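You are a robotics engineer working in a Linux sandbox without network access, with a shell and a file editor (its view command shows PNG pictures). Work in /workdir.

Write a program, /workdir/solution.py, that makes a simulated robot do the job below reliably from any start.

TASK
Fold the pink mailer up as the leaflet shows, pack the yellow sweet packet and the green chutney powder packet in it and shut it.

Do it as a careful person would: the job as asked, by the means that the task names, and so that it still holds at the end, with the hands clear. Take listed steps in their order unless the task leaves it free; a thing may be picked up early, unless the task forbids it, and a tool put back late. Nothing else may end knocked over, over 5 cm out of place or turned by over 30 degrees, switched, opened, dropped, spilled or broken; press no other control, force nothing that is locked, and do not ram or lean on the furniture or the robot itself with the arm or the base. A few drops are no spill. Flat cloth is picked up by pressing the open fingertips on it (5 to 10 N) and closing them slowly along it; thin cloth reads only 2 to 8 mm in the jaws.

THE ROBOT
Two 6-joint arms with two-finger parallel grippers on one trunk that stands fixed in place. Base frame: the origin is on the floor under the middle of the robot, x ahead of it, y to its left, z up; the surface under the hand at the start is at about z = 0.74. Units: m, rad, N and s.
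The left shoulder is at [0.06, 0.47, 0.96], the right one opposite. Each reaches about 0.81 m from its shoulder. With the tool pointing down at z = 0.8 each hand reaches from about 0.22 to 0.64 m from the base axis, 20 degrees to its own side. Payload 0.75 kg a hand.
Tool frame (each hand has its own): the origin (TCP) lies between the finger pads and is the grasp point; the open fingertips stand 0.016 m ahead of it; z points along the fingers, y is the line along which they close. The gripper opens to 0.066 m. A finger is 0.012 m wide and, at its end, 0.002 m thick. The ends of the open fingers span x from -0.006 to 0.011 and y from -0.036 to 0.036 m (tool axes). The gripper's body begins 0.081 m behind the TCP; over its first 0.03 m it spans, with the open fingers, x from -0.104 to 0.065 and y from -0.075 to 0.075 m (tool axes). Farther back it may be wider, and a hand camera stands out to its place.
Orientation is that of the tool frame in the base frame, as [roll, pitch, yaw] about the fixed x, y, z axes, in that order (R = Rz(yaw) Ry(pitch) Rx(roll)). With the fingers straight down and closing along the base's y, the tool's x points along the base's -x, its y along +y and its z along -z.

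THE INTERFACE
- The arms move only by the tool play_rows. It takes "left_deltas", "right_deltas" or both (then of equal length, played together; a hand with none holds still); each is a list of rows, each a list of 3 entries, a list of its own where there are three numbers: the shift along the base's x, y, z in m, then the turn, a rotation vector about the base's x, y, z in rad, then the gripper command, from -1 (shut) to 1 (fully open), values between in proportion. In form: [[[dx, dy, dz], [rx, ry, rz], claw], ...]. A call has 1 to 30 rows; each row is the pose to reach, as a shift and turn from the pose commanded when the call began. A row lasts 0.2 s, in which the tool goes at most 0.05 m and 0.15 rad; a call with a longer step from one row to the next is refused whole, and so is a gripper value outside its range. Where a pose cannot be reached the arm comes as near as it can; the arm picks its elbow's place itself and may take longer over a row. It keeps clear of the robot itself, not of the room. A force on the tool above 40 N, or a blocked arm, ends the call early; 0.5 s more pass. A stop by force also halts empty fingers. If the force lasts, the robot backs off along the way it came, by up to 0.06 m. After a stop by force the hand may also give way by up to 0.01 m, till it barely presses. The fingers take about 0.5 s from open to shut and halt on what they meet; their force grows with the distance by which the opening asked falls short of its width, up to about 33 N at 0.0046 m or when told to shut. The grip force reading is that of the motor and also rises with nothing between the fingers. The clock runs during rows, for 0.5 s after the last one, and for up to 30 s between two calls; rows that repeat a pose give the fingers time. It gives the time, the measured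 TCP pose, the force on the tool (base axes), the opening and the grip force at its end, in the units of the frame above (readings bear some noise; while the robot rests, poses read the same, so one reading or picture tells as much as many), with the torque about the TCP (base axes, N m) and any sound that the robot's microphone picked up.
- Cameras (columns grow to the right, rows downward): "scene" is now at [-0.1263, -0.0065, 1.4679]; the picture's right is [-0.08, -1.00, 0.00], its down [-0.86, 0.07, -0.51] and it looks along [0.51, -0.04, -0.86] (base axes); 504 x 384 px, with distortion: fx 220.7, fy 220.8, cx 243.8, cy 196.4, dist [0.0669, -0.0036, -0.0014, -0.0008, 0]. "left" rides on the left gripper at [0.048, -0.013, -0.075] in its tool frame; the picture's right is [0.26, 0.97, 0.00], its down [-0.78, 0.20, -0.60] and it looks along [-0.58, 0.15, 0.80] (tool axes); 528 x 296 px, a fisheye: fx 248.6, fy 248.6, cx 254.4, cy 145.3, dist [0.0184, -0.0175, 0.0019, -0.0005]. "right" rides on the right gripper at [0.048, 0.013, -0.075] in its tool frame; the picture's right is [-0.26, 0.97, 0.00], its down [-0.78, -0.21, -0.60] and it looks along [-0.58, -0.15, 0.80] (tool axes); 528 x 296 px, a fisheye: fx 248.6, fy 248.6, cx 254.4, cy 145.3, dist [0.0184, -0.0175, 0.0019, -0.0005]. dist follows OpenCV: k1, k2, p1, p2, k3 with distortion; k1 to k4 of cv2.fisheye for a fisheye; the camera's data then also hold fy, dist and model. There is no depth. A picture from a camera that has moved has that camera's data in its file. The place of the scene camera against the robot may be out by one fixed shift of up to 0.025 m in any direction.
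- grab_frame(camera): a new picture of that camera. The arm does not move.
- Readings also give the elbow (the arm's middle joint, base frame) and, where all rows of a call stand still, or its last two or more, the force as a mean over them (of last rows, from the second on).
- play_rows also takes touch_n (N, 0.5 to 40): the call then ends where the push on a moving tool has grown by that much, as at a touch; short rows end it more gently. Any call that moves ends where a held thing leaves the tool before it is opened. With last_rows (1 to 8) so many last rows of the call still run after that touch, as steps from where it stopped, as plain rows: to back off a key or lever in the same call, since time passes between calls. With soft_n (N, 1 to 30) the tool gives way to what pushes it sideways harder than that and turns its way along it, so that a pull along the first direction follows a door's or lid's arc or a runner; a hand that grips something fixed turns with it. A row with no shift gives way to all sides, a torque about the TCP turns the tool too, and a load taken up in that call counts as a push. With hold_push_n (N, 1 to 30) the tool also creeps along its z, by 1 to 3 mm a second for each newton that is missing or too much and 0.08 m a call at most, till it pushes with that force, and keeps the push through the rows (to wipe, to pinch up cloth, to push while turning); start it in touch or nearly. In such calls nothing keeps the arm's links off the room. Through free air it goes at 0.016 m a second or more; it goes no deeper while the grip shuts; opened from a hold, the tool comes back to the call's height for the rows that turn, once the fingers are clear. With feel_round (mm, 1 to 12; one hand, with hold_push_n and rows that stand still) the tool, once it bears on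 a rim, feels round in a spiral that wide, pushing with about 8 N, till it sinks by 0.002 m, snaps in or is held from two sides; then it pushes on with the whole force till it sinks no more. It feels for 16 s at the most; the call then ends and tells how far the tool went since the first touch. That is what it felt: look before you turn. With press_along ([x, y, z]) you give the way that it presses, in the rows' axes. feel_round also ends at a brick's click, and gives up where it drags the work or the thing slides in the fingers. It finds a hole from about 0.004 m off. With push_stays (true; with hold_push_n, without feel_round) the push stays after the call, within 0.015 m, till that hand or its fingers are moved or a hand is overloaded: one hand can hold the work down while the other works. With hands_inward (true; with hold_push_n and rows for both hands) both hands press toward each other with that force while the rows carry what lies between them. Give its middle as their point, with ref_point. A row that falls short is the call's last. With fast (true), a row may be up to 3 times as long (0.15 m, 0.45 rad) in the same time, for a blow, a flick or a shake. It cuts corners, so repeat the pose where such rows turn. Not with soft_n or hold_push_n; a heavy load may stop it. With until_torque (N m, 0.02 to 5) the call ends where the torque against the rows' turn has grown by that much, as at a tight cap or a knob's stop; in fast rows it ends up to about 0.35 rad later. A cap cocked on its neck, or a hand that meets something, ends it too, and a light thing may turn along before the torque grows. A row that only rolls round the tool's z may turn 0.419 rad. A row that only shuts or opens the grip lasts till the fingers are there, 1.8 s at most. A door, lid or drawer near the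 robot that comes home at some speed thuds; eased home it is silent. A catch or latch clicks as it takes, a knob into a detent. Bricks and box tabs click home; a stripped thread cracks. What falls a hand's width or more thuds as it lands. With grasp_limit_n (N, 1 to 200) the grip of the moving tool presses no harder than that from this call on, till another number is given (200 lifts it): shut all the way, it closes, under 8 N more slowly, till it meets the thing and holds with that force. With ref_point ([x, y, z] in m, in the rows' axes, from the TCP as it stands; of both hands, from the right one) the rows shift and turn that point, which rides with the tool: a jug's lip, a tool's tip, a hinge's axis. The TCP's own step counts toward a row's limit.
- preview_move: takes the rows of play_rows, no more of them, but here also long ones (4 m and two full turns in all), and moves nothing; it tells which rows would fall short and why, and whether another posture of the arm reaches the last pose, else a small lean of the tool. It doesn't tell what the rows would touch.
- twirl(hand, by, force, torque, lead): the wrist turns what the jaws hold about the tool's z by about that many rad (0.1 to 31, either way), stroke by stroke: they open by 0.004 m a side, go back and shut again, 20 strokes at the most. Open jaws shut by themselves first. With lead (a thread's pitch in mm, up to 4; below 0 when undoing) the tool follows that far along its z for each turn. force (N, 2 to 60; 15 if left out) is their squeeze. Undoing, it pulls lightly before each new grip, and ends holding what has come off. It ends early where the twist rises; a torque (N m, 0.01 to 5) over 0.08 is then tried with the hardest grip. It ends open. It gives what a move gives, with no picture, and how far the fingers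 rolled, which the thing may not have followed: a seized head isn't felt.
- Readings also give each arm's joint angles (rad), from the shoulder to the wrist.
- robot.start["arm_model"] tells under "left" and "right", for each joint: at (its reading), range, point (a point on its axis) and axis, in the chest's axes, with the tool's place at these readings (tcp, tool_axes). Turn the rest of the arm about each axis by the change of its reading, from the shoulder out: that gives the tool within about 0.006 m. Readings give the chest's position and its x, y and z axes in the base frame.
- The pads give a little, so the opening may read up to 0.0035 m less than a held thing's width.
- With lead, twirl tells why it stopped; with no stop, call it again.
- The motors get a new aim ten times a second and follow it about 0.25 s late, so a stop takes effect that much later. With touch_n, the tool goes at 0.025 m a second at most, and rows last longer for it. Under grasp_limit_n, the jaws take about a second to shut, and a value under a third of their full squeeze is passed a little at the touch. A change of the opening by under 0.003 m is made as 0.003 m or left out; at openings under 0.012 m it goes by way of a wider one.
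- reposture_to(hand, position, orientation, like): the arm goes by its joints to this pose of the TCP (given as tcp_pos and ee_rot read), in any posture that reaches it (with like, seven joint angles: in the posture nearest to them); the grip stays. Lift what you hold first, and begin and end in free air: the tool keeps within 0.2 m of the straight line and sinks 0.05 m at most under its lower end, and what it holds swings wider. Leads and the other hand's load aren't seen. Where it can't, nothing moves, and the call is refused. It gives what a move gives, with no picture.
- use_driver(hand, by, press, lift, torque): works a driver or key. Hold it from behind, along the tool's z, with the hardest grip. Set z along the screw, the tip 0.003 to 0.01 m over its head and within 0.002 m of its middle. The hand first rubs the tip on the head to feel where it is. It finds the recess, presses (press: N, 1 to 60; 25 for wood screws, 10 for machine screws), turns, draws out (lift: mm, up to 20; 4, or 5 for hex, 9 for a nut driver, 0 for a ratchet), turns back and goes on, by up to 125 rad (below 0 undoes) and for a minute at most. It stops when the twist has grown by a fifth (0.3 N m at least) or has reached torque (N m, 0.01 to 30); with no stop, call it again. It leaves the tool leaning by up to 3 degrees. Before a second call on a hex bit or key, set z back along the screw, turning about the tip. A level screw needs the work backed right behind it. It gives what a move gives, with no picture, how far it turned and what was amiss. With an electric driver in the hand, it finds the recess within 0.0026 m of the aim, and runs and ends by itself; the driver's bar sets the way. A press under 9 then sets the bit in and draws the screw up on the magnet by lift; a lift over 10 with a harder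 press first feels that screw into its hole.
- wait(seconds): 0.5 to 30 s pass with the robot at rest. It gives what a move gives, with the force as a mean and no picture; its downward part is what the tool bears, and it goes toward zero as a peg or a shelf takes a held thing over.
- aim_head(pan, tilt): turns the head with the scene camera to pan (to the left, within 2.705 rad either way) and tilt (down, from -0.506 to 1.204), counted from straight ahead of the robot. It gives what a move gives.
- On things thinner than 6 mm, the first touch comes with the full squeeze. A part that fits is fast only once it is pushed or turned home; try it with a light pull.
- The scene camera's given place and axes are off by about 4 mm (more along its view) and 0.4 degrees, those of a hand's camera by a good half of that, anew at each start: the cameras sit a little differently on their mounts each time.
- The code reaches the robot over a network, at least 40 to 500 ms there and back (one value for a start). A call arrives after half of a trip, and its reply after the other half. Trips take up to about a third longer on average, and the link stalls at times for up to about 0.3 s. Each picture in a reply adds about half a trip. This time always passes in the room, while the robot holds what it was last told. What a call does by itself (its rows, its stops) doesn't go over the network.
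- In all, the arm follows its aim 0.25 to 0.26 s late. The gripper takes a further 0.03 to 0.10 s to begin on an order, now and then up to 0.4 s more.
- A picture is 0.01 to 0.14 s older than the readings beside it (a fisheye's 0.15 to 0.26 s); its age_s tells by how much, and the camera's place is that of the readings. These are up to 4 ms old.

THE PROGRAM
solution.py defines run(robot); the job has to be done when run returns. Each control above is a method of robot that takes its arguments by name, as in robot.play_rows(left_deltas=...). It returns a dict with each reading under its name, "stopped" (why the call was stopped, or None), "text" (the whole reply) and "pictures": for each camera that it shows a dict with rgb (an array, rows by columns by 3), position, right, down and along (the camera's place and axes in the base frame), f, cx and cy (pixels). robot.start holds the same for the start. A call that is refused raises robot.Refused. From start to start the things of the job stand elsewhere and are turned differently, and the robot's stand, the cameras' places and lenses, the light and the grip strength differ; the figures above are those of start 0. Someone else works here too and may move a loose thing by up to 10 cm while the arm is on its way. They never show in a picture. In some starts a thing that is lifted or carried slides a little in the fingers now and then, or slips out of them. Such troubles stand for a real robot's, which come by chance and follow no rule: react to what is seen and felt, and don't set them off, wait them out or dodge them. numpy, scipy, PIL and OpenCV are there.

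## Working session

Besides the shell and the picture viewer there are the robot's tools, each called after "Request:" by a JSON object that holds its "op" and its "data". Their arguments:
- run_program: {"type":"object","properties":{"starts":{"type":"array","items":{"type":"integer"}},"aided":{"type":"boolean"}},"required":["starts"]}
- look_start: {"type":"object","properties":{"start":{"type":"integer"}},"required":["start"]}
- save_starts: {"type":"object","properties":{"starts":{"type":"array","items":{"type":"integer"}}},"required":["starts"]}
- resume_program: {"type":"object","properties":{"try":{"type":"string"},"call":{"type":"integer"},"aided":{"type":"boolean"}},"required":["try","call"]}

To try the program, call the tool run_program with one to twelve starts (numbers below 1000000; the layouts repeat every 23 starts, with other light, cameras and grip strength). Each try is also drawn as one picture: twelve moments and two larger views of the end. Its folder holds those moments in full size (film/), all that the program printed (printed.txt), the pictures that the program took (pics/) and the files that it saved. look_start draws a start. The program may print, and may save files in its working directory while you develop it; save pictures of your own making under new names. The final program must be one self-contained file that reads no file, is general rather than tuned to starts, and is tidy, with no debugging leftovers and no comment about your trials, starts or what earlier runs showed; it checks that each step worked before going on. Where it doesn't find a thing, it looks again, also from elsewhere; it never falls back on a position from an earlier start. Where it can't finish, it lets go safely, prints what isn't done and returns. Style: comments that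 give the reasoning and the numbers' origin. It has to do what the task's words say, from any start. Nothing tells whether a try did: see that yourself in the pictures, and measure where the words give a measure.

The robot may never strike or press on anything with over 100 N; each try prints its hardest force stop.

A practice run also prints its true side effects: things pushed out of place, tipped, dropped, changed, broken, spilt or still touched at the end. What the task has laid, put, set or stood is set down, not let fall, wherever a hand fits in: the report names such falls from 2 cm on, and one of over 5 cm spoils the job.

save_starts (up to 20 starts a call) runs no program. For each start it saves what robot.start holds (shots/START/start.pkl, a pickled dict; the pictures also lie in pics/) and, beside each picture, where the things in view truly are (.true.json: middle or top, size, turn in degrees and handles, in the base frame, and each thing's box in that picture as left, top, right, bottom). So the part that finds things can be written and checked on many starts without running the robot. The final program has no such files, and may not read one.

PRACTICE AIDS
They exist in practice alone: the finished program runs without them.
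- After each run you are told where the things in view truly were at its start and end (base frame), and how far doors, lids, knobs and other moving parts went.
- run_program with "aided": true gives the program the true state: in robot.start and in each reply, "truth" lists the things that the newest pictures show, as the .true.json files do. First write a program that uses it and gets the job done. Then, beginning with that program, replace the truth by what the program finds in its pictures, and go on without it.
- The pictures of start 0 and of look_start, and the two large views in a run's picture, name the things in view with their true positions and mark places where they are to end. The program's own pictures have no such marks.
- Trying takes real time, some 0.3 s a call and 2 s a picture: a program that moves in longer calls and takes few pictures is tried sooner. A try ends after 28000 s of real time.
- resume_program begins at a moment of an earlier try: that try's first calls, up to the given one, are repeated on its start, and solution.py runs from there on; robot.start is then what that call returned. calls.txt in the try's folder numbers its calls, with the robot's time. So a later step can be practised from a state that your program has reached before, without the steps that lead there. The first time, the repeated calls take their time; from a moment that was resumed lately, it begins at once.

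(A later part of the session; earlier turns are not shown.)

View /workdir/v/a.png

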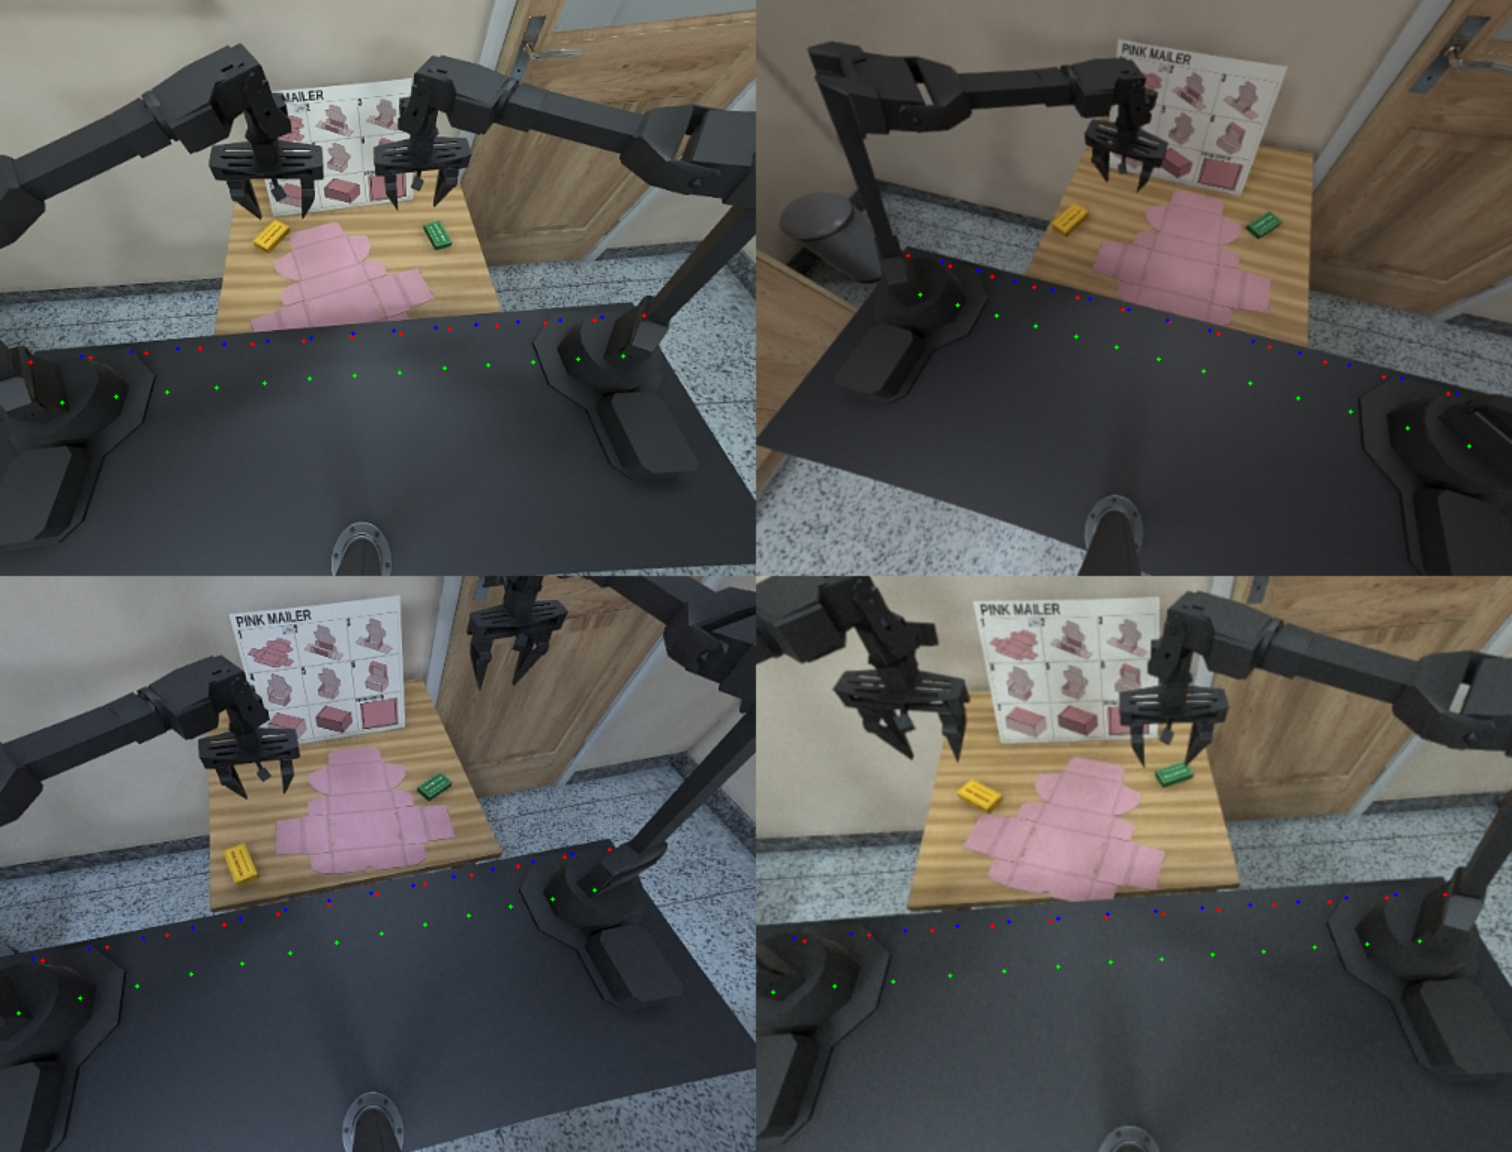

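```bash
mkdir -p /workdir/dev; cd /workdir; cat > dev/lib.py <<'E'
import numpy as np, cv2
from scipy.spatial.transform import Rotation as Rot
np.set_printoptions(precision=4,suppress=True,linewidth=200)
HANDS=('left','right'); SIDE={'left':1,'right':-1}
def unit(v):
    v=np.array(v,float); return v/np.linalg.norm(v)
def frame(z, y):
    z=unit(z); y=np.array(y,float); y=unit(y-z*(y@z))
    return np.column_stack([np.cross(y,z),y,z])
def rot(axis,deg): return Rot.from_rotvec(unit(axis)*np.radians(deg)).as_matrix()
def Rz(a): c,s=np.cos(a),np.sin(a); return np.array([[c,-s,0],[s,c,0],[0,0,1]])
def Ry(a): c,s=np.cos(a),np.sin(a); return np.array([[c,0,s],[0,1,0],[-s,0,c]])
def ik(h,p,R):
    s=-SIDE[h]; w=np.array(p)-0.1997*R[:,2]-[0.06,0.47*SIDE[h],0.96]
    a=np.arctan2(w[1],w[0]); r=np.hypot(w[0],w[1]); d=np.linalg.norm(w)
    L1,L2,off=0.3058,0.3,np.arctan2(0.0595,0.3)
    c=(d*d-L1*L1-L2*L2)/(2*L1*L2)
    e=np.arccos(np.clip(c,-1,1))
    q2=np.arctan2(r,w[2])-np.arctan2(L2*np.sin(e),L1+L2*np.cos(e))-off; q4=e+off
    M=(Rz(a)@Ry(q2+q4)).T@R
    q6=np.arccos(np.clip(M[2,2],-1,1)); q5=np.arctan2(M[1,2],M[0,2]); q7=np.arctan2(M[2,1],-M[2,0])
    return np.array([s*a,q2,q4,s*q5,q6,s*q7]),d
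class Bot:
    def __init__(s,robot,cmd=None):
        s.robot=robot; s.r=robot.start
        s.cmd={h:s.meas(h) for h in HANDS}
        s.grip={h:min(1,max(-1,s.r[h+'_grip_width']/0.033-1)) for h in HANDS}
        s.T={}; s.note(s.r); s.n=0
    def note(s,r):
        for t in r.get('truth',[]): s.T[t['name'].replace('pink mailer ','')]=t
    def meas(s,h): return np.array(s.r[h+'_tcp_pos']),Rot.from_euler('xyz',s.r[h+'_ee_rot']).as_matrix()
    def go(s,left=None,right=None,v=0.03,w=0.12,hold=1,**opt):
        paths={h:p for h,p in (('left',left),('right',right)) if p is not None}
        paths={h:(p if isinstance(p,list) else [p]) for h,p in paths.items()}
        K=max(len(p) for p in paths.values()); rows={h:[] for h in paths}
        cur={h:(*s.cmd[h],s.grip[h]) for h in paths}
        for k in range(K):
            nx={}
            for h,P in paths.items():
                t=P[min(k,len(P)-1)]
                nx[h]=(cur[h][0] if t[0] is None else np.array(t[0],float),cur[h][1] if len(t)<2 or t[1] is None else t[1],t[2] if len(t)>2 else cur[h][2])
                q,d=ik(h,nx[h][0],nx[h][1])
                if d>0.603 or q[1]>1.22 or q[4]>2.19 or abs(q[5])>3.05: print('  !reach',h,k,round(d,3),q)
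            rv={h:Rot.from_matrix(nx[h][1]@cur[h][1].T).as_rotvec() for h in paths}
            n=max(1,*[int(np.ceil(max(np.linalg.norm(nx[h][0]-cur[h][0])/v,np.linalg.norm(rv[h])/w)-1e-6)) for h in paths])
            for h in paths:
                for i in range(1,n+1):
                    f=i/n; rows[h].append((cur[h][0]+f*(nx[h][0]-cur[h][0]),Rot.from_rotvec(rv[h]*f).as_matrix()@cur[h][1],nx[h][2]))
            cur=nx
        for h in paths: rows[h]+=[rows[h][-1]]*hold
        N=len(rows[h])
        for i in range(0,N,30):
            off={h:s.cmd[h][0]-s.meas(h)[0] for h in paths}
            kw={h+'_deltas':[[(p-s.cmd[h][0]).tolist(),Rot.from_matrix(R@s.cmd[h][1].T).as_rotvec().tolist(),float(g)] for p,R,g in rows[h][i:i+30]] for h in paths}
            s.r=s.robot.play_rows(**kw,**opt); s.note(s.r); s.n+=1
            for h in paths:
                p,R,g=rows[h][i:i+30][-1]; s.cmd[h]=(p,R); s.grip[h]=g
            odd=[l for l in s.r['text'].split('\n') if not l.startswith(('t:','left_','right_','chest','head','left joints','right joints'))]
            if odd: print('  >>',odd)
            if s.r['stopped'] or any('reach' in l or 'short' in l for l in odd):
                for h in paths: s.cmd[h]=s.meas(h)
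                break
        return s.r
    def pic(s,c):
        r=s.robot.grab_frame(camera=c); s.note(r); s.n+=1
        return r['pictures'][c]
    def show(s,tag='',M=None):
        out=f'[{s.n}] {tag} t={s.r["t"]}'
        for h in HANDS:
            p=s.meas(h)[0]; e=p-s.cmd[h][0]; f=np.array(s.r[h+'_force'])
            if M is not None: p=M[1].T@(p-M[0]); e=M[1].T@e; f=M[1].T@f
            out+=f' {h[0].upper()} {(p*1000).round().astype(int)} e{(e*1000).round().astype(int)} f{f.round().astype(int)} g{s.r[h+"_grip_width"]*1000:.0f}'
        print(out)
    def ang(s):
        ab=lambda n:''.join(w[0] for w in n.split())
        m=s.T['pink mailer']
        print('     M',m['centre'],m['yaw'],m['tilt'],' '.join(f"{ab(k)}={t['now']:.0f}" for k,t in s.T.items() if 'now' in t and abs(t['now'])>0.6))
    def mailer(s):
        m=s.T['pink mailer']
        return np.array([m['centre'][0],m['centre'][1],0.74]),Rz(np.radians(m['yaw']+90))
E
cat > dev/e1.py <<'E'
def run(robot):
    b=Bot(robot)
    D=frame([0,0,-1],[0,1,0])
    # hand shape
    b.go(left=([0.33,0.2,1.1],D),right=([0.35,-0.2,1.0],D))
    RL=frame([-0.35,-0.35,-0.87],[0,1,0])
    Rr=frame([0.3,0.95,0],[-1,0,0])
    b.go(left=([0.30,0.0,1.0],RL),right=([0.34,-0.02,0.88],Rr))
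    b.show('shape'); b.pic('left'); b.pic('scene')
    b.go(right=(None,None,-1),hold=3); b.pic('left')
    b.go(right=(None,frame([0.3,0.95,0],[0,0,1]),-1),hold=1); b.pic('left'); b.pic('scene')
    b.go(left=([0.33,0.1,1.0],D,-1),right=([0.33,-0.3,0.95],D,1))
    M=b.mailer(); W=lambda u,v,w:M[0]+M[1]@np.array([u,v,w])
    RL=M[1]@frame([0,-0.4,-0.9],[0,1,0])
    b.go(left=(W(0,0.0,0.05),RL)); b.show('above',M)
    b.go(left=(W(0,0.0,-0.01),RL),v=0.005,touch_n=4); b.show('touch',M)
    p=b.cmd['left'][0]
    b.go(left=(p+[0,0,0.02],RL)); b.show('up20',M)
    b.go(left=(p+[0,0,0.0],RL)); b.show('0',M)
    for d in (0.005,0.01,0.015):
        b.go(left=(p-[0,0,d],RL)); b.show('press',M)
    b.go(left=(p-[0,0,0.008],RL))
    RR=M[1]@frame([0,np.cos(0.75),-np.sin(0.75)],[0,0,1])
    tip=RR@np.array([0,-0.034,0.016])
    b.go(right=(W(0,-0.245,0.03)-tip,RR)); b.show('R',M); b.pic('right'); b.pic('scene')
    b.go(right=(W(0,-0.245,-0.015)-tip,RR),v=0.005,touch_n=3); b.show('touch',M); print(tip); b.pic('right'); b.ang()
    p=b.cmd['right'][0]
    for dv,dw in ((0.015,0),(0.022,0),(0.028,0),(0.030,0.005),(0.032,0.012),(0.04,0.022),(0.06,0.04)):
        b.go(right=(p+M[1]@[0,dv,dw],RR),v=0.005); b.show('scoop',M); b.ang(); b.pic('right'); b.ang()
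    b.pic('scene')
E
cat > mk <<'E'
#!/bin/bash
cd /workdir; f=""; for a in "$@"; do f="$f dev/$a.py"; done; cat $f > solution.py; python3 -m py_compile solution.py
E
chmod +x mk; ./mk lib e1
cat > dev/sheet.py <<'E'
import sys,glob,cv2,numpy as np,os,re
# sheet.py RUN [cols] [scale] [from] [to] [cams]
a=sys.argv; run=sorted(glob.glob(f'/workdir/runs/{a[1]}*'))[-1] if a[1]!='last' else sorted(glob.glob('/workdir/runs/*'),key=os.path.getmtime)[-1]
cols=int(a[2]) if len(a)>2 else 3; sc=float(a[3]) if len(a)>3 else 1
lo=int(a[4]) if len(a)>4 else 1; hi=int(a[5]) if len(a)>5 else 9999; cams=a[6] if len(a)>6 else 'lrs'
T=[]
for f in sorted(glob.glob(run+'/pics/*.png')):
    n=os.path.basename(f)[:-4]; k=int(n.split('_')[0])
    if not lo<=k<=hi or n.split('_')[1][0] not in cams: continue
    im=cv2.imread(f)
    if 'scene' in n:
        import json; j=json.load(open(f[:-4]+'.json')); X=np.array([0.38,0,0.8])-j['position']
        z=X@j['along']; u=int(j['cx']+j['f']*(X@j['right'])/z); v=int(j['cy']+j['f']*(X@j['down'])/z)
        im=cv2.resize(cv2.getRectSubPix(im,(198,111),(u,v)),(528,296),interpolation=cv2.INTER_CUBIC)
    else: im=im[::-1,::-1]
    im=(255*(im/255.)**0.75).astype(np.uint8)
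    im=cv2.resize(im,None,fx=sc,fy=sc,interpolation=cv2.INTER_AREA if sc<1 else cv2.INTER_CUBIC)
    cv2.putText(im,n,(5,18),0,0.55,(0,255,255),2); T.append(im)
while len(T)%cols: T.append(T[0]*0)
cv2.imwrite('/workdir/v/s.png',np.vstack([np.hstack(T[i:i+cols]) for i in range(0,len(T),cols)])); print(run,len(T))
E
```

```text
(no output)
```

Request:
{"op": "run_program", "data": {"starts": [3], "aided": true}}

```text
start 3: the program ran to its end; ended at 37 s after 38 calls; force stops 0; side effects: sweet box is still touched; picture: runs/004_start3/film.png
truly, at the start (base frame, m): pink mailer middle [0.334, -0.015, 0.741], turned -90.0 degrees; yellow sweet packet middle [0.421, 0.314, 0.751], turned 158.0 degrees; pink mailer inside top [0.338, -0.015, 0.743], turned -90.0 degrees; green chutney powder packet middle [0.551, -0.204, 0.749], turned -39.0 degrees; pink mailer left wall top middle [0.334, 0.143, 0.741], turned to 0.0 degrees (shut 90.0, open 0.0); pink mailer left inner wall middle [0.334, 0.177, 0.741], turned to 0.0 degrees (shut 90.0, open 0.0); pink mailer left back ear middle [0.421, 0.098, 0.741], turned to 0.0 degrees (shut 90.0, open 0.0); pink mailer left outer wall middle [0.334, 0.108, 0.741], turned to -0.0 degrees (shut 90.0, open 0.0); pink mailer left lid wing middle [0.509, 0.088, 0.741], turned to 0.0 degrees (shut 90.0, open 0.0); pink mailer left front ear middle [0.248, 0.098, 0.741], turned to -0.0 degrees (shut 90.0, open 0.0); pink mailer back wall middle [0.423, -0.015, 0.741], turned to -0.0 degrees (shut 90.0, open 0.0); pink mailer lid middle [0.509, -0.015, 0.741], turned to -0.0 degrees (shut 90.0, open 0.0); pink mailer front wall middle [0.247, -0.015, 0.741], turned to 0.0 degrees (shut 90.0,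 open 0.0); pink mailer tuck flap middle [0.592, -0.015, 0.741], turned to -0.0 degrees (shut 90.0, open 0.0); pink mailer right back ear middle [0.421, -0.127, 0.741], turned to 0.0 degrees (shut 90.0, open 0.0); pink mailer right outer wall middle [0.334, -0.137, 0.741], turned to -0.0 degrees (shut 90.0, open 0.0)
truly, at the end (base frame, m): pink mailer middle [0.335, -0.014, 0.742], turned -91.0 degrees; yellow sweet packet middle [0.421, 0.314, 0.751], turned 158.0 degrees; pink mailer inside top [0.339, -0.014, 0.743], turned -91.0 degrees; green chutney powder packet middle [0.551, -0.204, 0.749], turned -39.0 degrees; pink mailer right inner wall middle [0.331, -0.205, 0.742], turned to -0.0 degrees (shut 90.0, open 0.0); pink mailer right wall top middle [0.331, -0.171, 0.742], turned to -0.0 degrees (shut 90.0, open 0.0); pink mailer front wall middle [0.248, -0.011, 0.742], turned to 0.0 degrees (shut 90.0, open 0.0); pink mailer right outer wall middle [0.332, -0.136, 0.742], turned to 0.0 degrees (shut 90.0, open 0.0); pink mailer back wall middle [0.423, -0.016, 0.742], turned to -0.0 degrees (shut 90.0, open 0.0); pink mailer right front ear middle [0.246, -0.124, 0.742], turned to 0.0 degrees (shut 90.0, open 0.0); pink mailer left outer wall middle [0.338, 0.109, 0.742], turned to 0.0 degrees (shut 90.0, open 0.0); pink mailer right back ear middle [0.419, -0.128, 0.742], turned to 0.0 degrees (shut 90.0, open 0.0); pink mailer left front ear middle [0.252, 0.101, 0.742], turned to 0.0 degrees (shut 90.0, open 0.0); pink mailer left back ear middle [0.425, 0.097, 0.742], turned to 0.0 degrees (shut 90.0, open 0.0); pink mailer left wall top middle [0.339, 0.144, 0.742], turned to -0.0 degrees (shut 90.0, open 0.0); pink mailer lid middle [0.51, -0.018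, 0.742], turned to 0.0 degrees (shut 90.0, open 0.0)
truly, parts that move: pink mailer left wall top turns from 90 (shut) to 0 (open) degrees: 0 at the start, 0 to 0 on the way, -0 at the end; pink mailer left inner wall turns from 90 (shut) to 0 (open) degrees: 0 at the start, 0 to 0 on the way, 0 at the end; pink mailer left back ear turns from 90 (shut) to 0 (open) degrees: 0 at the start, 0 to 0 on the way, 0 at the end; pink mailer left outer wall turns from 90 (shut) to 0 (open) degrees: -0 at the start, -0 to -0 on the way, 0 at the end; pink mailer left lid wing turns from 90 (shut) to 0 (open) degrees: 0 at the start, 0 to 0 on the way, 0 at the end; pink mailer left front ear turns from 90 (shut) to 0 (open) degrees: -0 at the start, -0 to -0 on the way, 0 at the end; pink mailer back wall turns from 90 (shut) to 0 (open) degrees: -0 at the start, -0 to -0 on the way, -0 at the end; pink mailer lid turns from 90 (shut) to 0 (open) degrees: -0 at the start, -0 to -0 on the way, 0 at the end
] f[-3  0  0] g66
  >> ["stopped in row 8 (left hand): the force on the tool changed by as much as was asked; the commanded pose now lies on the row's line, as far along as the tool got"]
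[12] touch t=17.0 L [-3  2 22] e[0 0 0] f[ 1 -1  3] g0 R [  -7 -286  207] e[-3 -1 -3] f[0 0 1] g66
[13] up20 t=18.0 L [-7  4 33] e[-4  3 -9] f[ 1 -2 -3] g0 R [  -7 -286  207] e[-3 -1 -3] f[-1  0  1] g66
[14] 0 t=19.0 L [-4  0 29] e[-2 -1  7] f[0 1 1] g0 R [  -7 -286  207] e[-3 -1 -3] f[0 0 0] g66
[15] press t=19.9 L [-4  1 24] e[-2 -1  6] f[-1  1  2] g0 R [  -7 -286  207] e[-3 -1 -3] f[0 1 0] g66
[16] press t=20.9 L [-4  0 22] e[-1 -2 10] f[-2  5  7] g0 R [  -7 -286  207] e[-3 -1 -3] f[-1  1  0] g66
[17] press t=21.9 L [-3 -2 22] e[ 0 -3 15] f[-3  5 11] g0 R [  -7 -286  207] e[-3 -1 -3] f[0 0 0] g66
[19] R t=25.1 L [-3 -2 22] e[ 0 -3  8] f[-1  0  6] g0 R [  -2 -233   66] e[-2  1  1] f[1 1 1] g66
  >> ["stopped in row 7 (right hand): the force on the tool changed by as much as was asked; the commanded pose now lies on the row's line, as far along as the tool got"]
[22] touch t=27.2 L [-3 -2 22] e[-1 -3  8] f[-1  2  4] g0 R [  -6 -235   41] e[0 0 0] f[-1 -1  4] g65
[ 0.     -0.0115 -0.0358]
     M [0.335, -0.019, 0.741] -90.0 0 
[24] scoop t=28.7 L [-3 -2 22] e[ 0 -3  8] f[-1  0  3] g0 R [  -1 -230   42] e[  4 -10   0] f[-4 -6  3] g66
     M [0.335, -0.019, 0.741] -90.0 0 
     M [0.335, -0.019, 0.741] -90.0 0 
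[26] scoop t=30.0 L [-3 -2 22] e[-1 -3  8] f[0 2 3] g0 R [  -2 -217   42] e[ 4 -4  0] f[-1 -2  3] g66
     M [0.335, -0.019, 0.741] -90.0 0 
     M [0.335, -0.019, 0.741] -90.0 0 
[28] scoop t=31.2 L [-3 -2 23] e[ 0 -3  8] f[0 1 3] g0 R [  -1 -212   42] e[ 4 -5  0] f[-1 -4  3] g66
     M [0.335, -0.017, 0.741] -90.0 0 
     M [0.335, -0.017, 0.742] -90.0 0 
[30] scoop t=32.5 L [-3 -2 23] e[ 0 -3  8] f[0 2 1] g0 R [  -4 -210   42] e[ 2 -5 -5] f[ 0 -2 -2] g66
     M [0.335, -0.015, 0.742] -91.0 0 
     M [0.335, -0.015, 0.741] -91.0 0 
[32] scoop t=33.7 L [-3 -2 23] e[ 0 -3  8] f[0 1 1] g0 R [  -5 -206   48] e[ 1 -3 -5] f[ 0  0 -2] g66
     M [0.335, -0.014, 0.742] -91.0 0 
     M [0.335, -0.014, 0.742] -91.0 0 
[34] scoop t=35.2 L [-3 -2 23] e[ 0 -3  8] f[0 1 0] g0 R [  -5 -198   58] e[ 0 -4 -6] f[ 0 -1 -2] g66
     M [0.335, -0.014, 0.742] -91.0 0 
     M [0.335, -0.014, 0.742] -91.0 0 
[36] scoop t=37.3 L [-3 -2 23] e[ 0 -3  8] f[-1  1  1] g0 R [  -6 -179   74] e[-1 -4 -7] f[ 0  0 -2] g66
     M [0.335, -0.014, 0.742] -91.0 0 
     M [0.335, -0.014, 0.742] -91.0 0
```

```bash
cd /workdir; python3 dev/sheet.py last 3 1.1 1 29; head -5 runs/004_start3/printed.txt
```

```text
/workdir/runs/004_start3 9
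  >> ["right hand out of reach, approached as far as the arm can: row 10 (row 10: the arm can't take that pose from this posture; short by 0.012 m and 0.105 rad)"]
[2] shape t=6.8 L [ 316   86 1043] e[0 0 0] f[-3  2 -2] g66 R [ 344 -107  939] e[0 0 0] f[0 1 1] g66
  >> ["right hand out of reach, approached as far as the arm can: row 1 (row 1: the arm can't take that pose from this posture; short by 0.001 m and 0.087 rad)"]
[11] above t=14.9 L [-4  4 47] e[-4  4 -3] f[-2  3  2] g0 R [  -6 -286  207] e[-2 -1 -3] f[-3  0  0] g66
  >> ["stopped in row 8 (left hand): the force on the tool changed by as much as was asked; the commanded pose now lies on the row's line, as far along as the tool got"]
```

View /workdir/v/s.png

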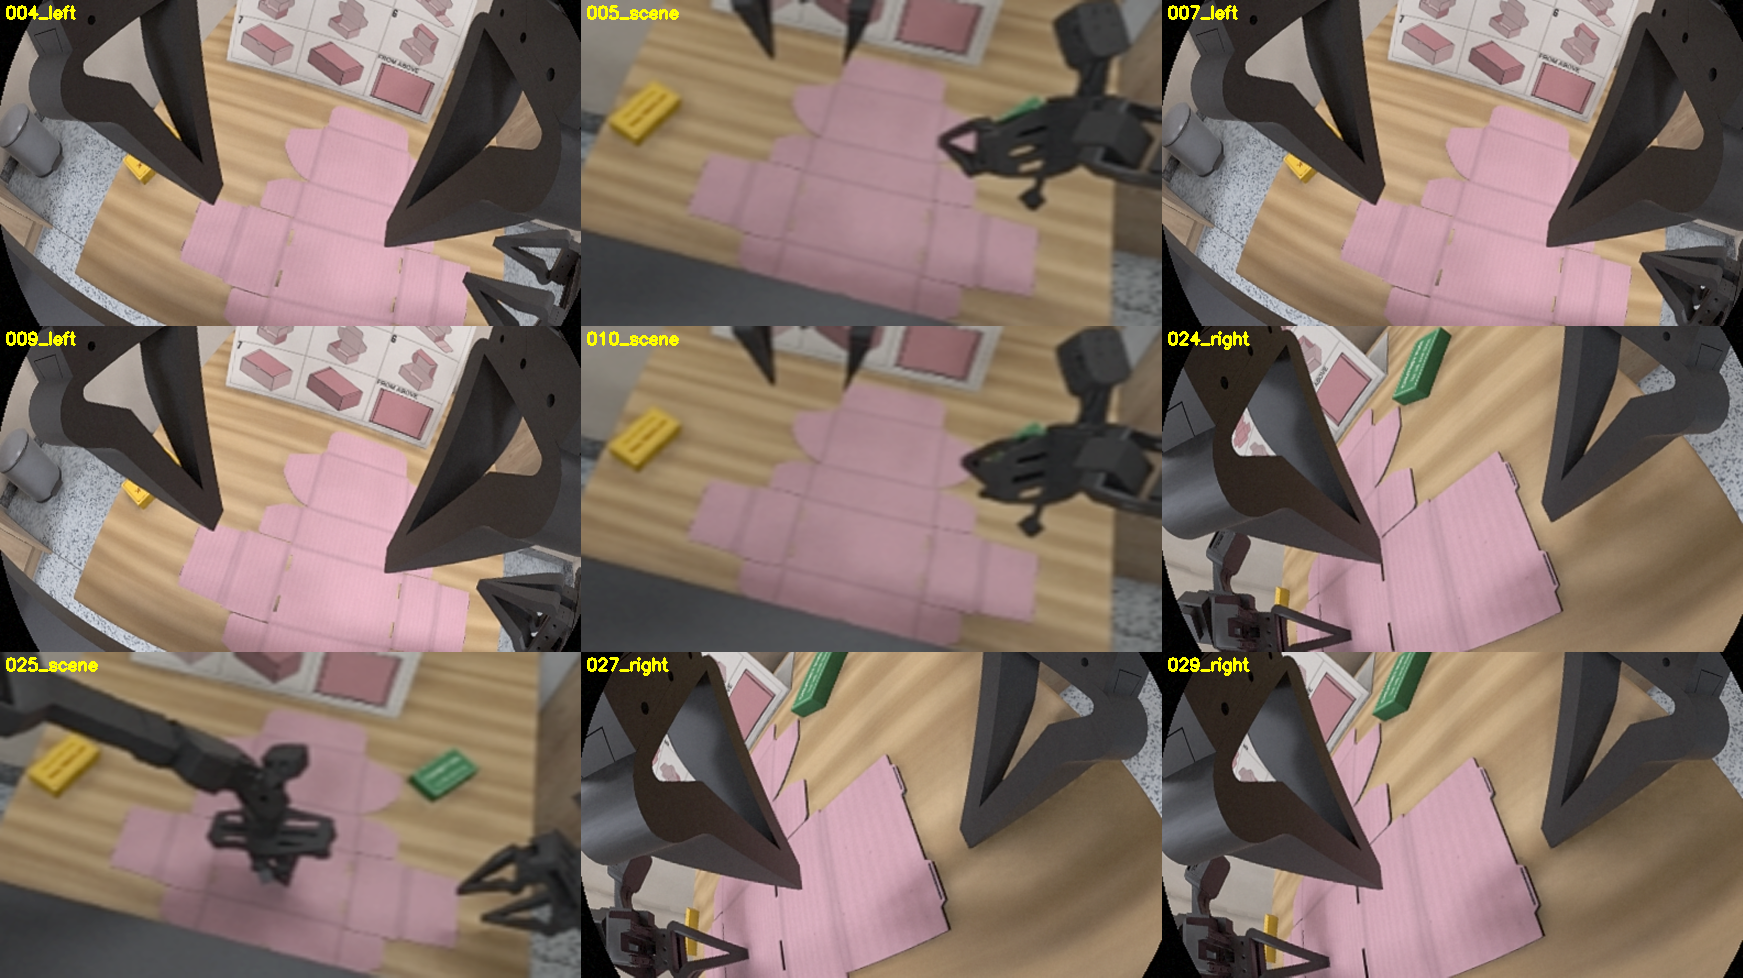

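```bash
cd /workdir; python3 - <<'E'
s=open('dev/lib.py').read()
s=s.replace("""        print(out)
""","""        print(out)
    def jerr(s,h):
        q=np.array(s.r[h+'_joint angles'])[[0,1,3,4,5,6]]
        return ((q-ik(h,*s.cmd[h])[0])*1000).round().astype(int)
""")
open('dev/lib.py','w').write(s)
E
cat > dev/e1.py <<'E'
def run(robot):
    b=Bot(robot)
    M=b.mailer(); W=lambda u,v,w:M[0]+M[1]@np.array([u,v,w])
    RL=M[1]@frame([0,-0.4,-0.9],[0,1,0])
    RR=M[1]@frame([0,np.cos(0.85),-np.sin(0.85)],[0,0,1])
    tip=RR@np.array([0,-0.034,0.016])
    b.go(left=(W(0,0.0,0.1),RL,-1),right=(W(0,-0.245,0.1)-tip,RR))
    p0=W(0,-0.245,0.1)-tip
    for ax in range(3):
        for d in (0.02,0.01,0,-0.01,0):
            b.go(right=(p0+np.eye(3)[ax]*d,RR),v=0.01); print(ax,d,((b.meas('right')[0]-b.cmd['right'][0])*1000).round(1),b.jerr('right'),b.r['right_force'])
    b.r=robot.wait(seconds=5); print('wait',((b.meas('right')[0]-b.cmd['right'][0])*1000).round(1),b.jerr('right'),b.r['right_force'])
    b.go(left=(W(0,-0.03,0.02),RL),right=(W(0,-0.24,0.01)-tip,RR)); b.show('above',M)
    b.go(left=[(None,)]*10,hold_push_n=10,push_stays=True); b.show('hold',M)
    b.go(right=(W(0,-0.24,-0.015)-tip,RR),v=0.005,touch_n=3); b.show('touch',M); b.pic('right'); b.ang()
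    p=b.cmd['right'][0]
    for dv,dw in ((0.015,-0.003),(0.024,-0.003),(0.028,0.003),(0.029,0.008),(0.03,0.012),(0.032,0.016),(0.035,0.022),(0.045,0.03),(0.06,0.04)):
        b.go(right=(p+M[1]@[0,dv,dw],RR),v=0.005); b.show('scoop',M); b.pic('right'); b.ang()
    b.pic('scene')
E
./mk lib e1
```

```text
(no output)
```

Request:
{"op": "run_program", "data": {"starts": [3], "aided": true}}

```text
start 3: the program ran to its end; ended at 43 s after 40 calls; force stops 1, the hardest at 47 N; side effects: none; picture: runs/005_start3/film.png
truly, at the start (base frame, m): pink mailer middle [0.334, -0.015, 0.741], turned -90.0 degrees; yellow sweet packet middle [0.421, 0.314, 0.751], turned 158.0 degrees; pink mailer inside top [0.338, -0.015, 0.743], turned -90.0 degrees; green chutney powder packet middle [0.551, -0.204, 0.749], turned -39.0 degrees; pink mailer left wall top middle [0.334, 0.143, 0.741], turned to 0.0 degrees (shut 90.0, open 0.0); pink mailer left inner wall middle [0.334, 0.177, 0.741], turned to 0.0 degrees (shut 90.0, open 0.0); pink mailer left back ear middle [0.421, 0.098, 0.741], turned to 0.0 degrees (shut 90.0, open 0.0); pink mailer left outer wall middle [0.334, 0.108, 0.741], turned to -0.0 degrees (shut 90.0, open 0.0); pink mailer left lid wing middle [0.509, 0.088, 0.741], turned to 0.0 degrees (shut 90.0, open 0.0); pink mailer left front ear middle [0.248, 0.098, 0.741], turned to -0.0 degrees (shut 90.0, open 0.0); pink mailer back wall middle [0.423, -0.015, 0.741], turned to -0.0 degrees (shut 90.0, open 0.0); pink mailer lid middle [0.509, -0.015, 0.741], turned to -0.0 degrees (shut 90.0, open 0.0); pink mailer front wall middle [0.247, -0.015, 0.741], turned to 0.0 degrees (shut 90.0, open 0.0); pink mailer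 tuck flap middle [0.592, -0.015, 0.741], turned to -0.0 degrees (shut 90.0, open 0.0); pink mailer right back ear middle [0.421, -0.127, 0.741], turned to 0.0 degrees (shut 90.0, open 0.0); pink mailer right outer wall middle [0.334, -0.137, 0.741], turned to -0.0 degrees (shut 90.0, open 0.0)
truly, at the end (base frame, m): pink mailer middle [0.339, -0.014, 0.742], turned -90.0 degrees; yellow sweet packet middle [0.421, 0.314, 0.751], turned 158.0 degrees; pink mailer inside top [0.343, -0.014, 0.743], turned -90.0 degrees; green chutney powder packet middle [0.551, -0.204, 0.749], turned -39.0 degrees; pink mailer right wall top middle [0.339, -0.172, 0.742], turned to 0.0 degrees (shut 90.0, open 0.0); pink mailer right inner wall middle [0.339, -0.206, 0.742], turned to -0.0 degrees (shut 90.0, open 0.0); pink mailer right outer wall middle [0.339, -0.137, 0.742], turned to 0.0 degrees (shut 90.0, open 0.0); pink mailer front wall middle [0.251, -0.014, 0.742], turned to 0.0 degrees (shut 90.0, open 0.0); pink mailer back wall middle [0.427, -0.014, 0.742], turned to -0.0 degrees (shut 90.0, open 0.0); pink mailer right front ear middle [0.252, -0.127, 0.742], turned to 0.0 degrees (shut 90.0, open 0.0); pink mailer right back ear middle [0.426, -0.126, 0.742], turned to 0.0 degrees (shut 90.0, open 0.0); pink mailer left outer wall middle [0.339, 0.108, 0.742], turned to 0.0 degrees (shut 90.0, open 0.0); pink mailer left front ear middle [0.252, 0.098, 0.742], turned to 0.0 degrees (shut 90.0, open 0.0); pink mailer left back ear middle [0.425, 0.098, 0.742], turned to 0.0 degrees (shut 90.0, open 0.0); pink mailer lid middle [0.513, -0.014, 0.742], turned to 0.0 degrees (shut 90.0, open 0.0); pink mailer right lid wing middle [0.514, -0.117, 0.742], turned to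 0.0 degrees (shut 90.0, open 0.0)
truly, parts that move: pink mailer left wall top turns from 90 (shut) to 0 (open) degrees: 0 at the start, 0 to 0 on the way, -0 at the end; pink mailer left inner wall turns from 90 (shut) to 0 (open) degrees: 0 at the start, 0 to 0 on the way, 0 at the end; pink mailer left back ear turns from 90 (shut) to 0 (open) degrees: 0 at the start, 0 to 0 on the way, 0 at the end; pink mailer left outer wall turns from 90 (shut) to 0 (open) degrees: -0 at the start, -0 to -0 on the way, 0 at the end; pink mailer left lid wing turns from 90 (shut) to 0 (open) degrees: 0 at the start, 0 to 0 on the way, 0 at the end; pink mailer left front ear turns from 90 (shut) to 0 (open) degrees: -0 at the start, -0 to -0 on the way, 0 at the end; pink mailer back wall turns from 90 (shut) to 0 (open) degrees: -0 at the start, -0 to -0 on the way, -0 at the end; pink mailer lid turns from 90 (shut) to 0 (open) degrees: -0 at the start, -0 to -0 on the way, 0 at the end
-30   5 -33 -12  51] [0.7, 0.1, 1.7]
2 0 [-3.9 -3.6 -2.1] [  5 -12  12 -32 -14  42] [0.5, 0.0, -1.8]
wait [-3.9 -3.6 -2.1] [  5 -12  12 -32 -14  42] [0.9, 0.6, -2.3]
[17] above t=26.3 L [  2 -24  22] e[2 6 2] f[-3  5  4] g0 R [   0 -229   49] e[ 0 -4  4] f[-1  0  1] g66
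[18] hold t=29.1 L [  5 -30  22] e[5 0 2] f[-3  6 10] g0 R [   0 -229   49] e[ 0 -4  4] f[1 0 2] g66
  >> ["stopped in row 4 (right hand): the force on the tool changed by as much as was asked; the commanded pose now lies on the row's line, as far along as the tool got"]
[19] touch t=30.5 L [  5 -30  22] e[5 0 2] f[-1  7 11] g0 R [  -1 -230   39] e[0 0 0] f[0 0 2] g65
     M [0.338, -0.024, 0.741] -89.0 0 
[21] scoop t=32.1 L [  6 -30  22] e[ 6 -1  2] f[-4  7 10] g0 R [   0 -229   39] e[  1 -14   3] f[-12 -22  27] g66
     M [0.338, -0.024, 0.741] -89.0 0 
  >> ['stops so far: 1, the hardest at 47 N', 'stopped in row 3 (right hand): the force on the tool passed its limit at 47 N (the readings are from after the stop); the commanded pose is now the measured one']
[23] scoop t=33.2 L [  5 -31  22] e[ 5 -1  2] f[-1  1  5] g0 R [   1 -228   39] e[0 0 0] f[-4 -7  9] g66
     M [0.338, -0.025, 0.741] -89.0 0 
  >> ['stops so far: 1, the hardest at 47 N']
[25] scoop t=35.3 L [  6 -30  23] e[6 0 3] f[0 0 0] g0 R [  -1 -206   43] e[ 0 -4  1] f[-1 -1  1] g66
     M [0.339, -0.014, 0.741] -90.0 0 
  >> ['stops so far: 1, the hardest at 47 N']
[27] scoop t=36.5 L [  6 -30  23] e[6 0 3] f[0 1 0] g0 R [  -4 -205   42] e[-3 -4 -5] f[-1 -1 -2] g66
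     M [0.339, -0.014, 0.742] -90.0 0 
  >> ['stops so far: 1, the hardest at 47 N']
[29] scoop t=37.6 L [  6 -30  23] e[6 0 3] f[0 1 1] g0 R [  -4 -205   47] e[-3 -5 -4] f[ 1  0 -3] g66
     M [0.339, -0.014, 0.742] -90.0 0 
  >> ['stops so far: 1, the hardest at 47 N']
[31] scoop t=38.6 L [  6 -30  23] e[6 0 3] f[0 1 0] g0 R [  -4 -202   49] e[-3 -4 -6] f[ 0  0 -2] g66
     M [0.339, -0.014, 0.742] -90.0 0 
  >> ['stops so far: 1, the hardest at 47 N']
[33] scoop t=39.9 L [  6 -30  23] e[6 0 3] f[0 1 0] g0 R [  -5 -199   55] e[-4 -4 -6] f[-1 -1 -2] g66
     M [0.339, -0.014, 0.742] -90.0 0 
  >> ['stops so far: 1, the hardest at 47 N']
[35] scoop t=41.4 L [  6 -30  23] e[6 0 3] f[ 0  1 -1] g0 R [  -5 -189   63] e[-3 -4 -6] f[-1  0 -2] g66
     M [0.339, -0.014, 0.742] -90.0 0 
  >> ['stops so far: 1, the hardest at 47 N']
[37] scoop t=43.1 L [  6 -30  23] e[6 0 3] f[0 1 0] g0 R [  -5 -174   72] e[-4 -5 -7] f[ 0 -1 -1] g66
     M [0.339, -0.014, 0.742] -90.0 0
```

```bash
cd /workdir; python3 dev/sheet.py last 4 0.8; cat $(ls -dt runs/* | head -1)/printed.txt | head -36
```

```text
/workdir/runs/005_start3 12
0 0.02 [-4.5 -2.4  1.8] [  7 -25  13 -29 -11  36] [-3.2, -0.9, 0.3]
0 0.01 [-0.  -3.3 -0.7] [  1  -8   0 -34 -10  46] [3.2, 0.4, -0.9]
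0 0 [ 0.4 -2.7  0. ] [  2  -8  -2 -37  -8  53] [2.9, 0.1, -1.1]
0 -0.01 [ 0.2 -2.6  0.5] [  5 -11  -3 -40 -10  55] [1.8, 0.9, -1.2]
0 0 [-4.4 -2.   1.9] [  9 -26  13 -32 -12  47] [-2.4, -0.7, 0.4]
1 0.02 [-3.6 -4.   1. ] [  4 -23  12 -36 -12  43] [-1.9, -0.4, 0.4]
1 0.01 [-2.2 -0.2  0.1] [ 14 -14   4 -29 -17  52] [2.9, 1.7, -1.1]
1 0 [-0.9 -0.2 -0.5] [ 12  -8  -1 -30 -14  51] [1.0, 1.3, -2.1]
1 -0.01 [-1.4 -0.2  0.3] [ 12 -13   2 -30 -14  52] [2.8, 0.9, -2.1]
1 0 [-4.7 -3.7  0.4] [  5 -20  13 -35 -10  44] [-1.0, -1.1, -0.9]
2 0.02 [-3.9 -3.7 -3.4] [  5  -9  11 -31 -12  43] [-0.1, -0.4, -1.6]
2 0.01 [-0.3 -2.1  3.7] [  5 -22   1 -33  -9  47] [0.3, 0.3, 0.8]
2 0 [ 0.3 -1.9  5.3] [  5 -27   1 -35  -8  51] [0.1, -0.1, 1.9]
2 -0.01 [-0.3 -2.3  5.4] [  5 -30   5 -33 -12  51] [0.7, 0.1, 1.7]
2 0 [-3.9 -3.6 -2.1] [  5 -12  12 -32 -14  42] [0.5, 0.0, -1.8]
wait [-3.9 -3.6 -2.1] [  5 -12  12 -32 -14  42] [0.9, 0.6, -2.3]
[17] above t=26.3 L [  2 -24  22] e[2 6 2] f[-3  5  4] g0 R [   0 -229   49] e[ 0 -4  4] f[-1  0  1] g66
[18] hold t=29.1 L [  5 -30  22] e[5 0 2] f[-3  6 10] g0 R [   0 -229   49] e[ 0 -4  4] f[1 0 2] g66
  >> ["stopped in row 4 (right hand): the force on the tool changed by as much as was asked; the commanded pose now lies on the row's line, as far along as the tool got"]
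[19] touch t=30.5 L [  5 -30  22] e[5 0 2] f[-1  7 11] g0 R [  -1 -230   39] e[0 0 0] f[0 0 2] g65
     M [0.338, -0.024, 0.741] -89.0 0 
[21] scoop t=32.1 L [  6 -30  22] e[ 6 -1  2] f[-4  7 10] g0 R [   0 -229   39] e[  1 -14   3] f[-12 -22  27] g66
     M [0.338, -0.024, 0.741] -89.0 0 
  >> ['stops so far: 1, the hardest at 47 N', 'stopped in row 3 (right hand): the force on the tool passed its limit at 47 N (the readings are from after the stop); the commanded pose is now the measured one']
[23] scoop t=33.2 L [  5 -31  22] e[ 5 -1  2] f[-1  1  5] g0 R [   1 -228   39] e[0 0 0] f[-4 -7  9] g66
     M [0.338, -0.025, 0.741] -89.0 0 
  >> ['stops so far: 1, the hardest at 47 N']
[25] scoop t=35.3 L [  6 -30  23] e[6 0 3] f[0 0 0] g0 R [  -1 -206   43] e[ 0 -4  1] f[-1 -1  1] g66
     M [0.339, -0.014, 0.741] -90.0 0 
  >> ['stops so far: 1, the hardest at 47 N']
[27] scoop t=36.5 L [  6 -30  23] e[6 0 3] f[0 1 0] g0 R [  -4 -205   42] e[-3 -4 -5] f[-1 -1 -2] g66
     M [0.339, -0.014, 0.742] -90.0 0 
  >> ['stops so far: 1, the hardest at 47 N']
[29] scoop t=37.6 L [  6 -30  23] e[6 0 3] f[0 1 1] g0 R [  -4 -205   47] e[-3 -5 -4] f[ 1  0 -3] g66
     M [0.339, -0.014, 0.742] -90.0 0 
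  >> ['stops so far: 1, the hardest at 47 N']
```

View /workdir/v/s.png

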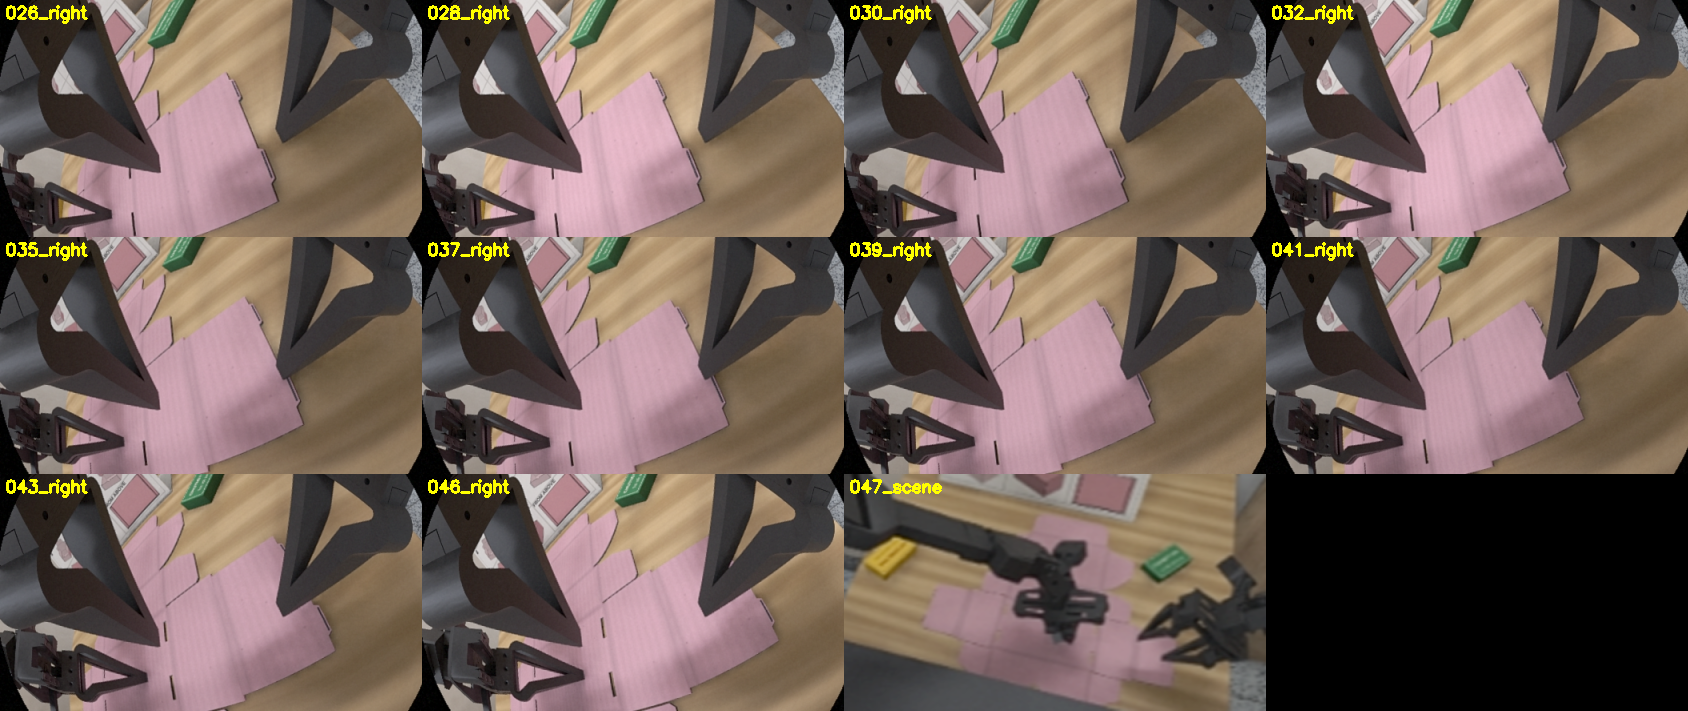

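```bash
cd /workdir; cat > dev/dims.py <<'E'
import json,numpy as np
from scipy.optimize import least_squares
np.set_printoptions(precision=1,suppress=True)
S=[]
for s in range(23):
    th={}
    for c in ('scene','left','right'):
        for t in json.load(open(f'/workdir/shots/{s}/pics/000_{c}.true.json'))['things']: th[t['name']]=t
    pts={}
    for k,t in th.items():
        if not k.startswith('pink'): continue
        k=k.replace('pink mailer','').strip()
        for f in ('centre','pivot','top'):
            if f in t: pts[(k,f)]=np.array(t[f][:2])
        if 'handles' in t: pts[(k,'h')]=np.array(t['handles'][0][:2])
    S.append((pts,np.array([*th['pink mailer']['centre'][:2],np.radians(th['pink mailer']['yaw']+90)])))
R=lambda a:np.array([[np.cos(a),-np.sin(a)],[np.sin(a),np.cos(a)]])
poses=[p.copy() for _,p in S]
for it in range(10):
    L={}
    for (pts,_),p in zip(S,poses):
        for k,x in pts.items():
            l=R(p[2]).T@(x-p[:2]); 
            if k[0].startswith('right'): l[1]*=-1
            L.setdefault((k[0].replace('right ','s ').replace('left ','s '),k[1]),[]).append(l)
    m={k:np.mean(v,0) for k,v in L.items()}
    for k in m:
        if not k[0].startswith('s '): m[k][1]=0
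    m[('','centre')][:]=0
    def mod(k):
        l=m[(k[0].replace('right ','s ').replace('left ','s '),k[1])].copy()
        if k[0].startswith('right'): l[1]*=-1
        return l
    poses=[least_squares(lambda p:np.concatenate([R(p[2])@mod(k)+p[:2]-x for k,x in pts.items()]),p).x for (pts,_),p in zip(S,poses)]
for k in sorted(m): print(k,m[k]*1000,len(L[k]))
np.save('/workdir/dev/poses.npy',poses)
import pickle; pickle.dump(m,open('/workdir/dev/pts.pkl','wb'))
E
python3 dev/dims.py
cat > dev/e2.py <<'E'
import pickle
def run(robot):
    b=Bot(robot); rng=np.random.default_rng(int(b.r['left_tcp_pos'][0]*1e4)); LOG=[]
    M=b.mailer(); W=lambda u,v,w:M[0]+M[1]@np.array([u,v,w])
    def log(h,pic=None): LOG.append(dict(h=h,cmd=b.cmd[h],r={k:v for k,v in b.r.items() if k.startswith(h+'_')},pic=pic))
    D=frame([0,0,-1],[0,1,0])
    for h in HANDS:
        p=np.array([0.33,0.3*SIDE[h],1.0]); b.r=robot.reposture_to(hand=h,position=p.tolist(),orientation=Rot.from_matrix(D).as_euler('xyz').tolist()); b.cmd[h]=(p,D); print(b.r['text'][-300:]); log(h)
    for h in HANDS:
        s=SIDE[h]; n=0
        while n<14:
            z=unit([rng.uniform(-0.8,0.4),-s*rng.uniform(-0.3,0.9),-1]); R=frame(z,[0,1,0])@Rz(rng.uniform(-1.2,1.2))
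            look=R@np.array([-0.45,0.15*s,0.88])
            if look[2]>-0.6: continue
            tgt=W(rng.uniform(-0.02,0.1),rng.uniform(-0.05,0.15)*s,0); hh=rng.uniform(0.15,0.27)
            p=tgt+look*hh/look[2]-R@np.array([0.048,-0.013*s,-0.075])
            q,d=ik(h,p,R)
            if d>0.585 or q[1]>1.15 or not 0.5<q[4]<2.0 or abs(q[5])>2.6 or abs(q[3])>1.6 or p[2]<0.83 or p[0]<0.27 or p[0]>0.47 or (p-0.2*z)[0]<0.22: continue
            n+=1
            b.go(**{h:(p,R)},hold=2); log(h,b.pic(h))
            for k in range(2):
                d=unit(rng.normal(size=3))*rng.uniform(0.008,0.03); d[2]=abs(d[2])*(1-2*k)*(0.5 if k else 1)
                b.go(**{h:(b.cmd[h][0]+d,R)},v=0.01,hold=2); log(h,b.pic(h) if (k==1 and n%3==0) else None)
        b.go(**{h:([0.33,0.3*s,1.0],D)}); log(h)
    pickle.dump(dict(log=LOG,start=robot.start),open('log.pkl','wb'))
E
./mk lib e2
```

```text
('', 'centre') [0. 0.] 23
('back wall', 'centre') [88.2  0. ] 21
('back wall', 'pivot') [56.6  0. ] 21
('front wall', 'centre') [-87.5   0. ] 15
('front wall', 'pivot') [-56.5   0. ] 15
('inside', 'top') [3.9 0. ] 23
('lid', 'centre') [174.6   0. ] 10
('lid', 'pivot') [119.7   0. ] 10
('s back ear', 'centre') [ 86.7 112.5] 39
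('s back ear', 'h') [ 82.8 132. ] 39
('s back ear', 'pivot') [88.8 87.4] 39
('s front ear', 'centre') [-86.4 112.5] 30
('s front ear', 'h') [-82.7 131.9] 30
('s front ear', 'pivot') [-88.7  87.3] 30
('s inner wall', 'centre') [  0.1 191.6] 44
('s inner wall', 'h') [ -0.  214.9] 44
('s inner wall', 'pivot') [ -0.  160.6] 44
('s lid wing', 'centre') [174.9 102.7] 24
('s lid wing', 'h') [186.3 125.5] 24
('s lid wing', 'pivot') [172.8  79.5] 24
('s outer wall', 'centre') [  0.1 122.5] 46
('s outer wall', 'pivot') [ 0.  90.8] 46
('s wall top', 'centre') [  0.  157.4] 45
('s wall top', 'pivot') [  0.  153.8] 45
('tuck flap', 'centre') [257.6   0. ] 2
('tuck flap', 'h') [277.4   0. ] 2
('tuck flap', 'pivot') [229.   0.] 2
```

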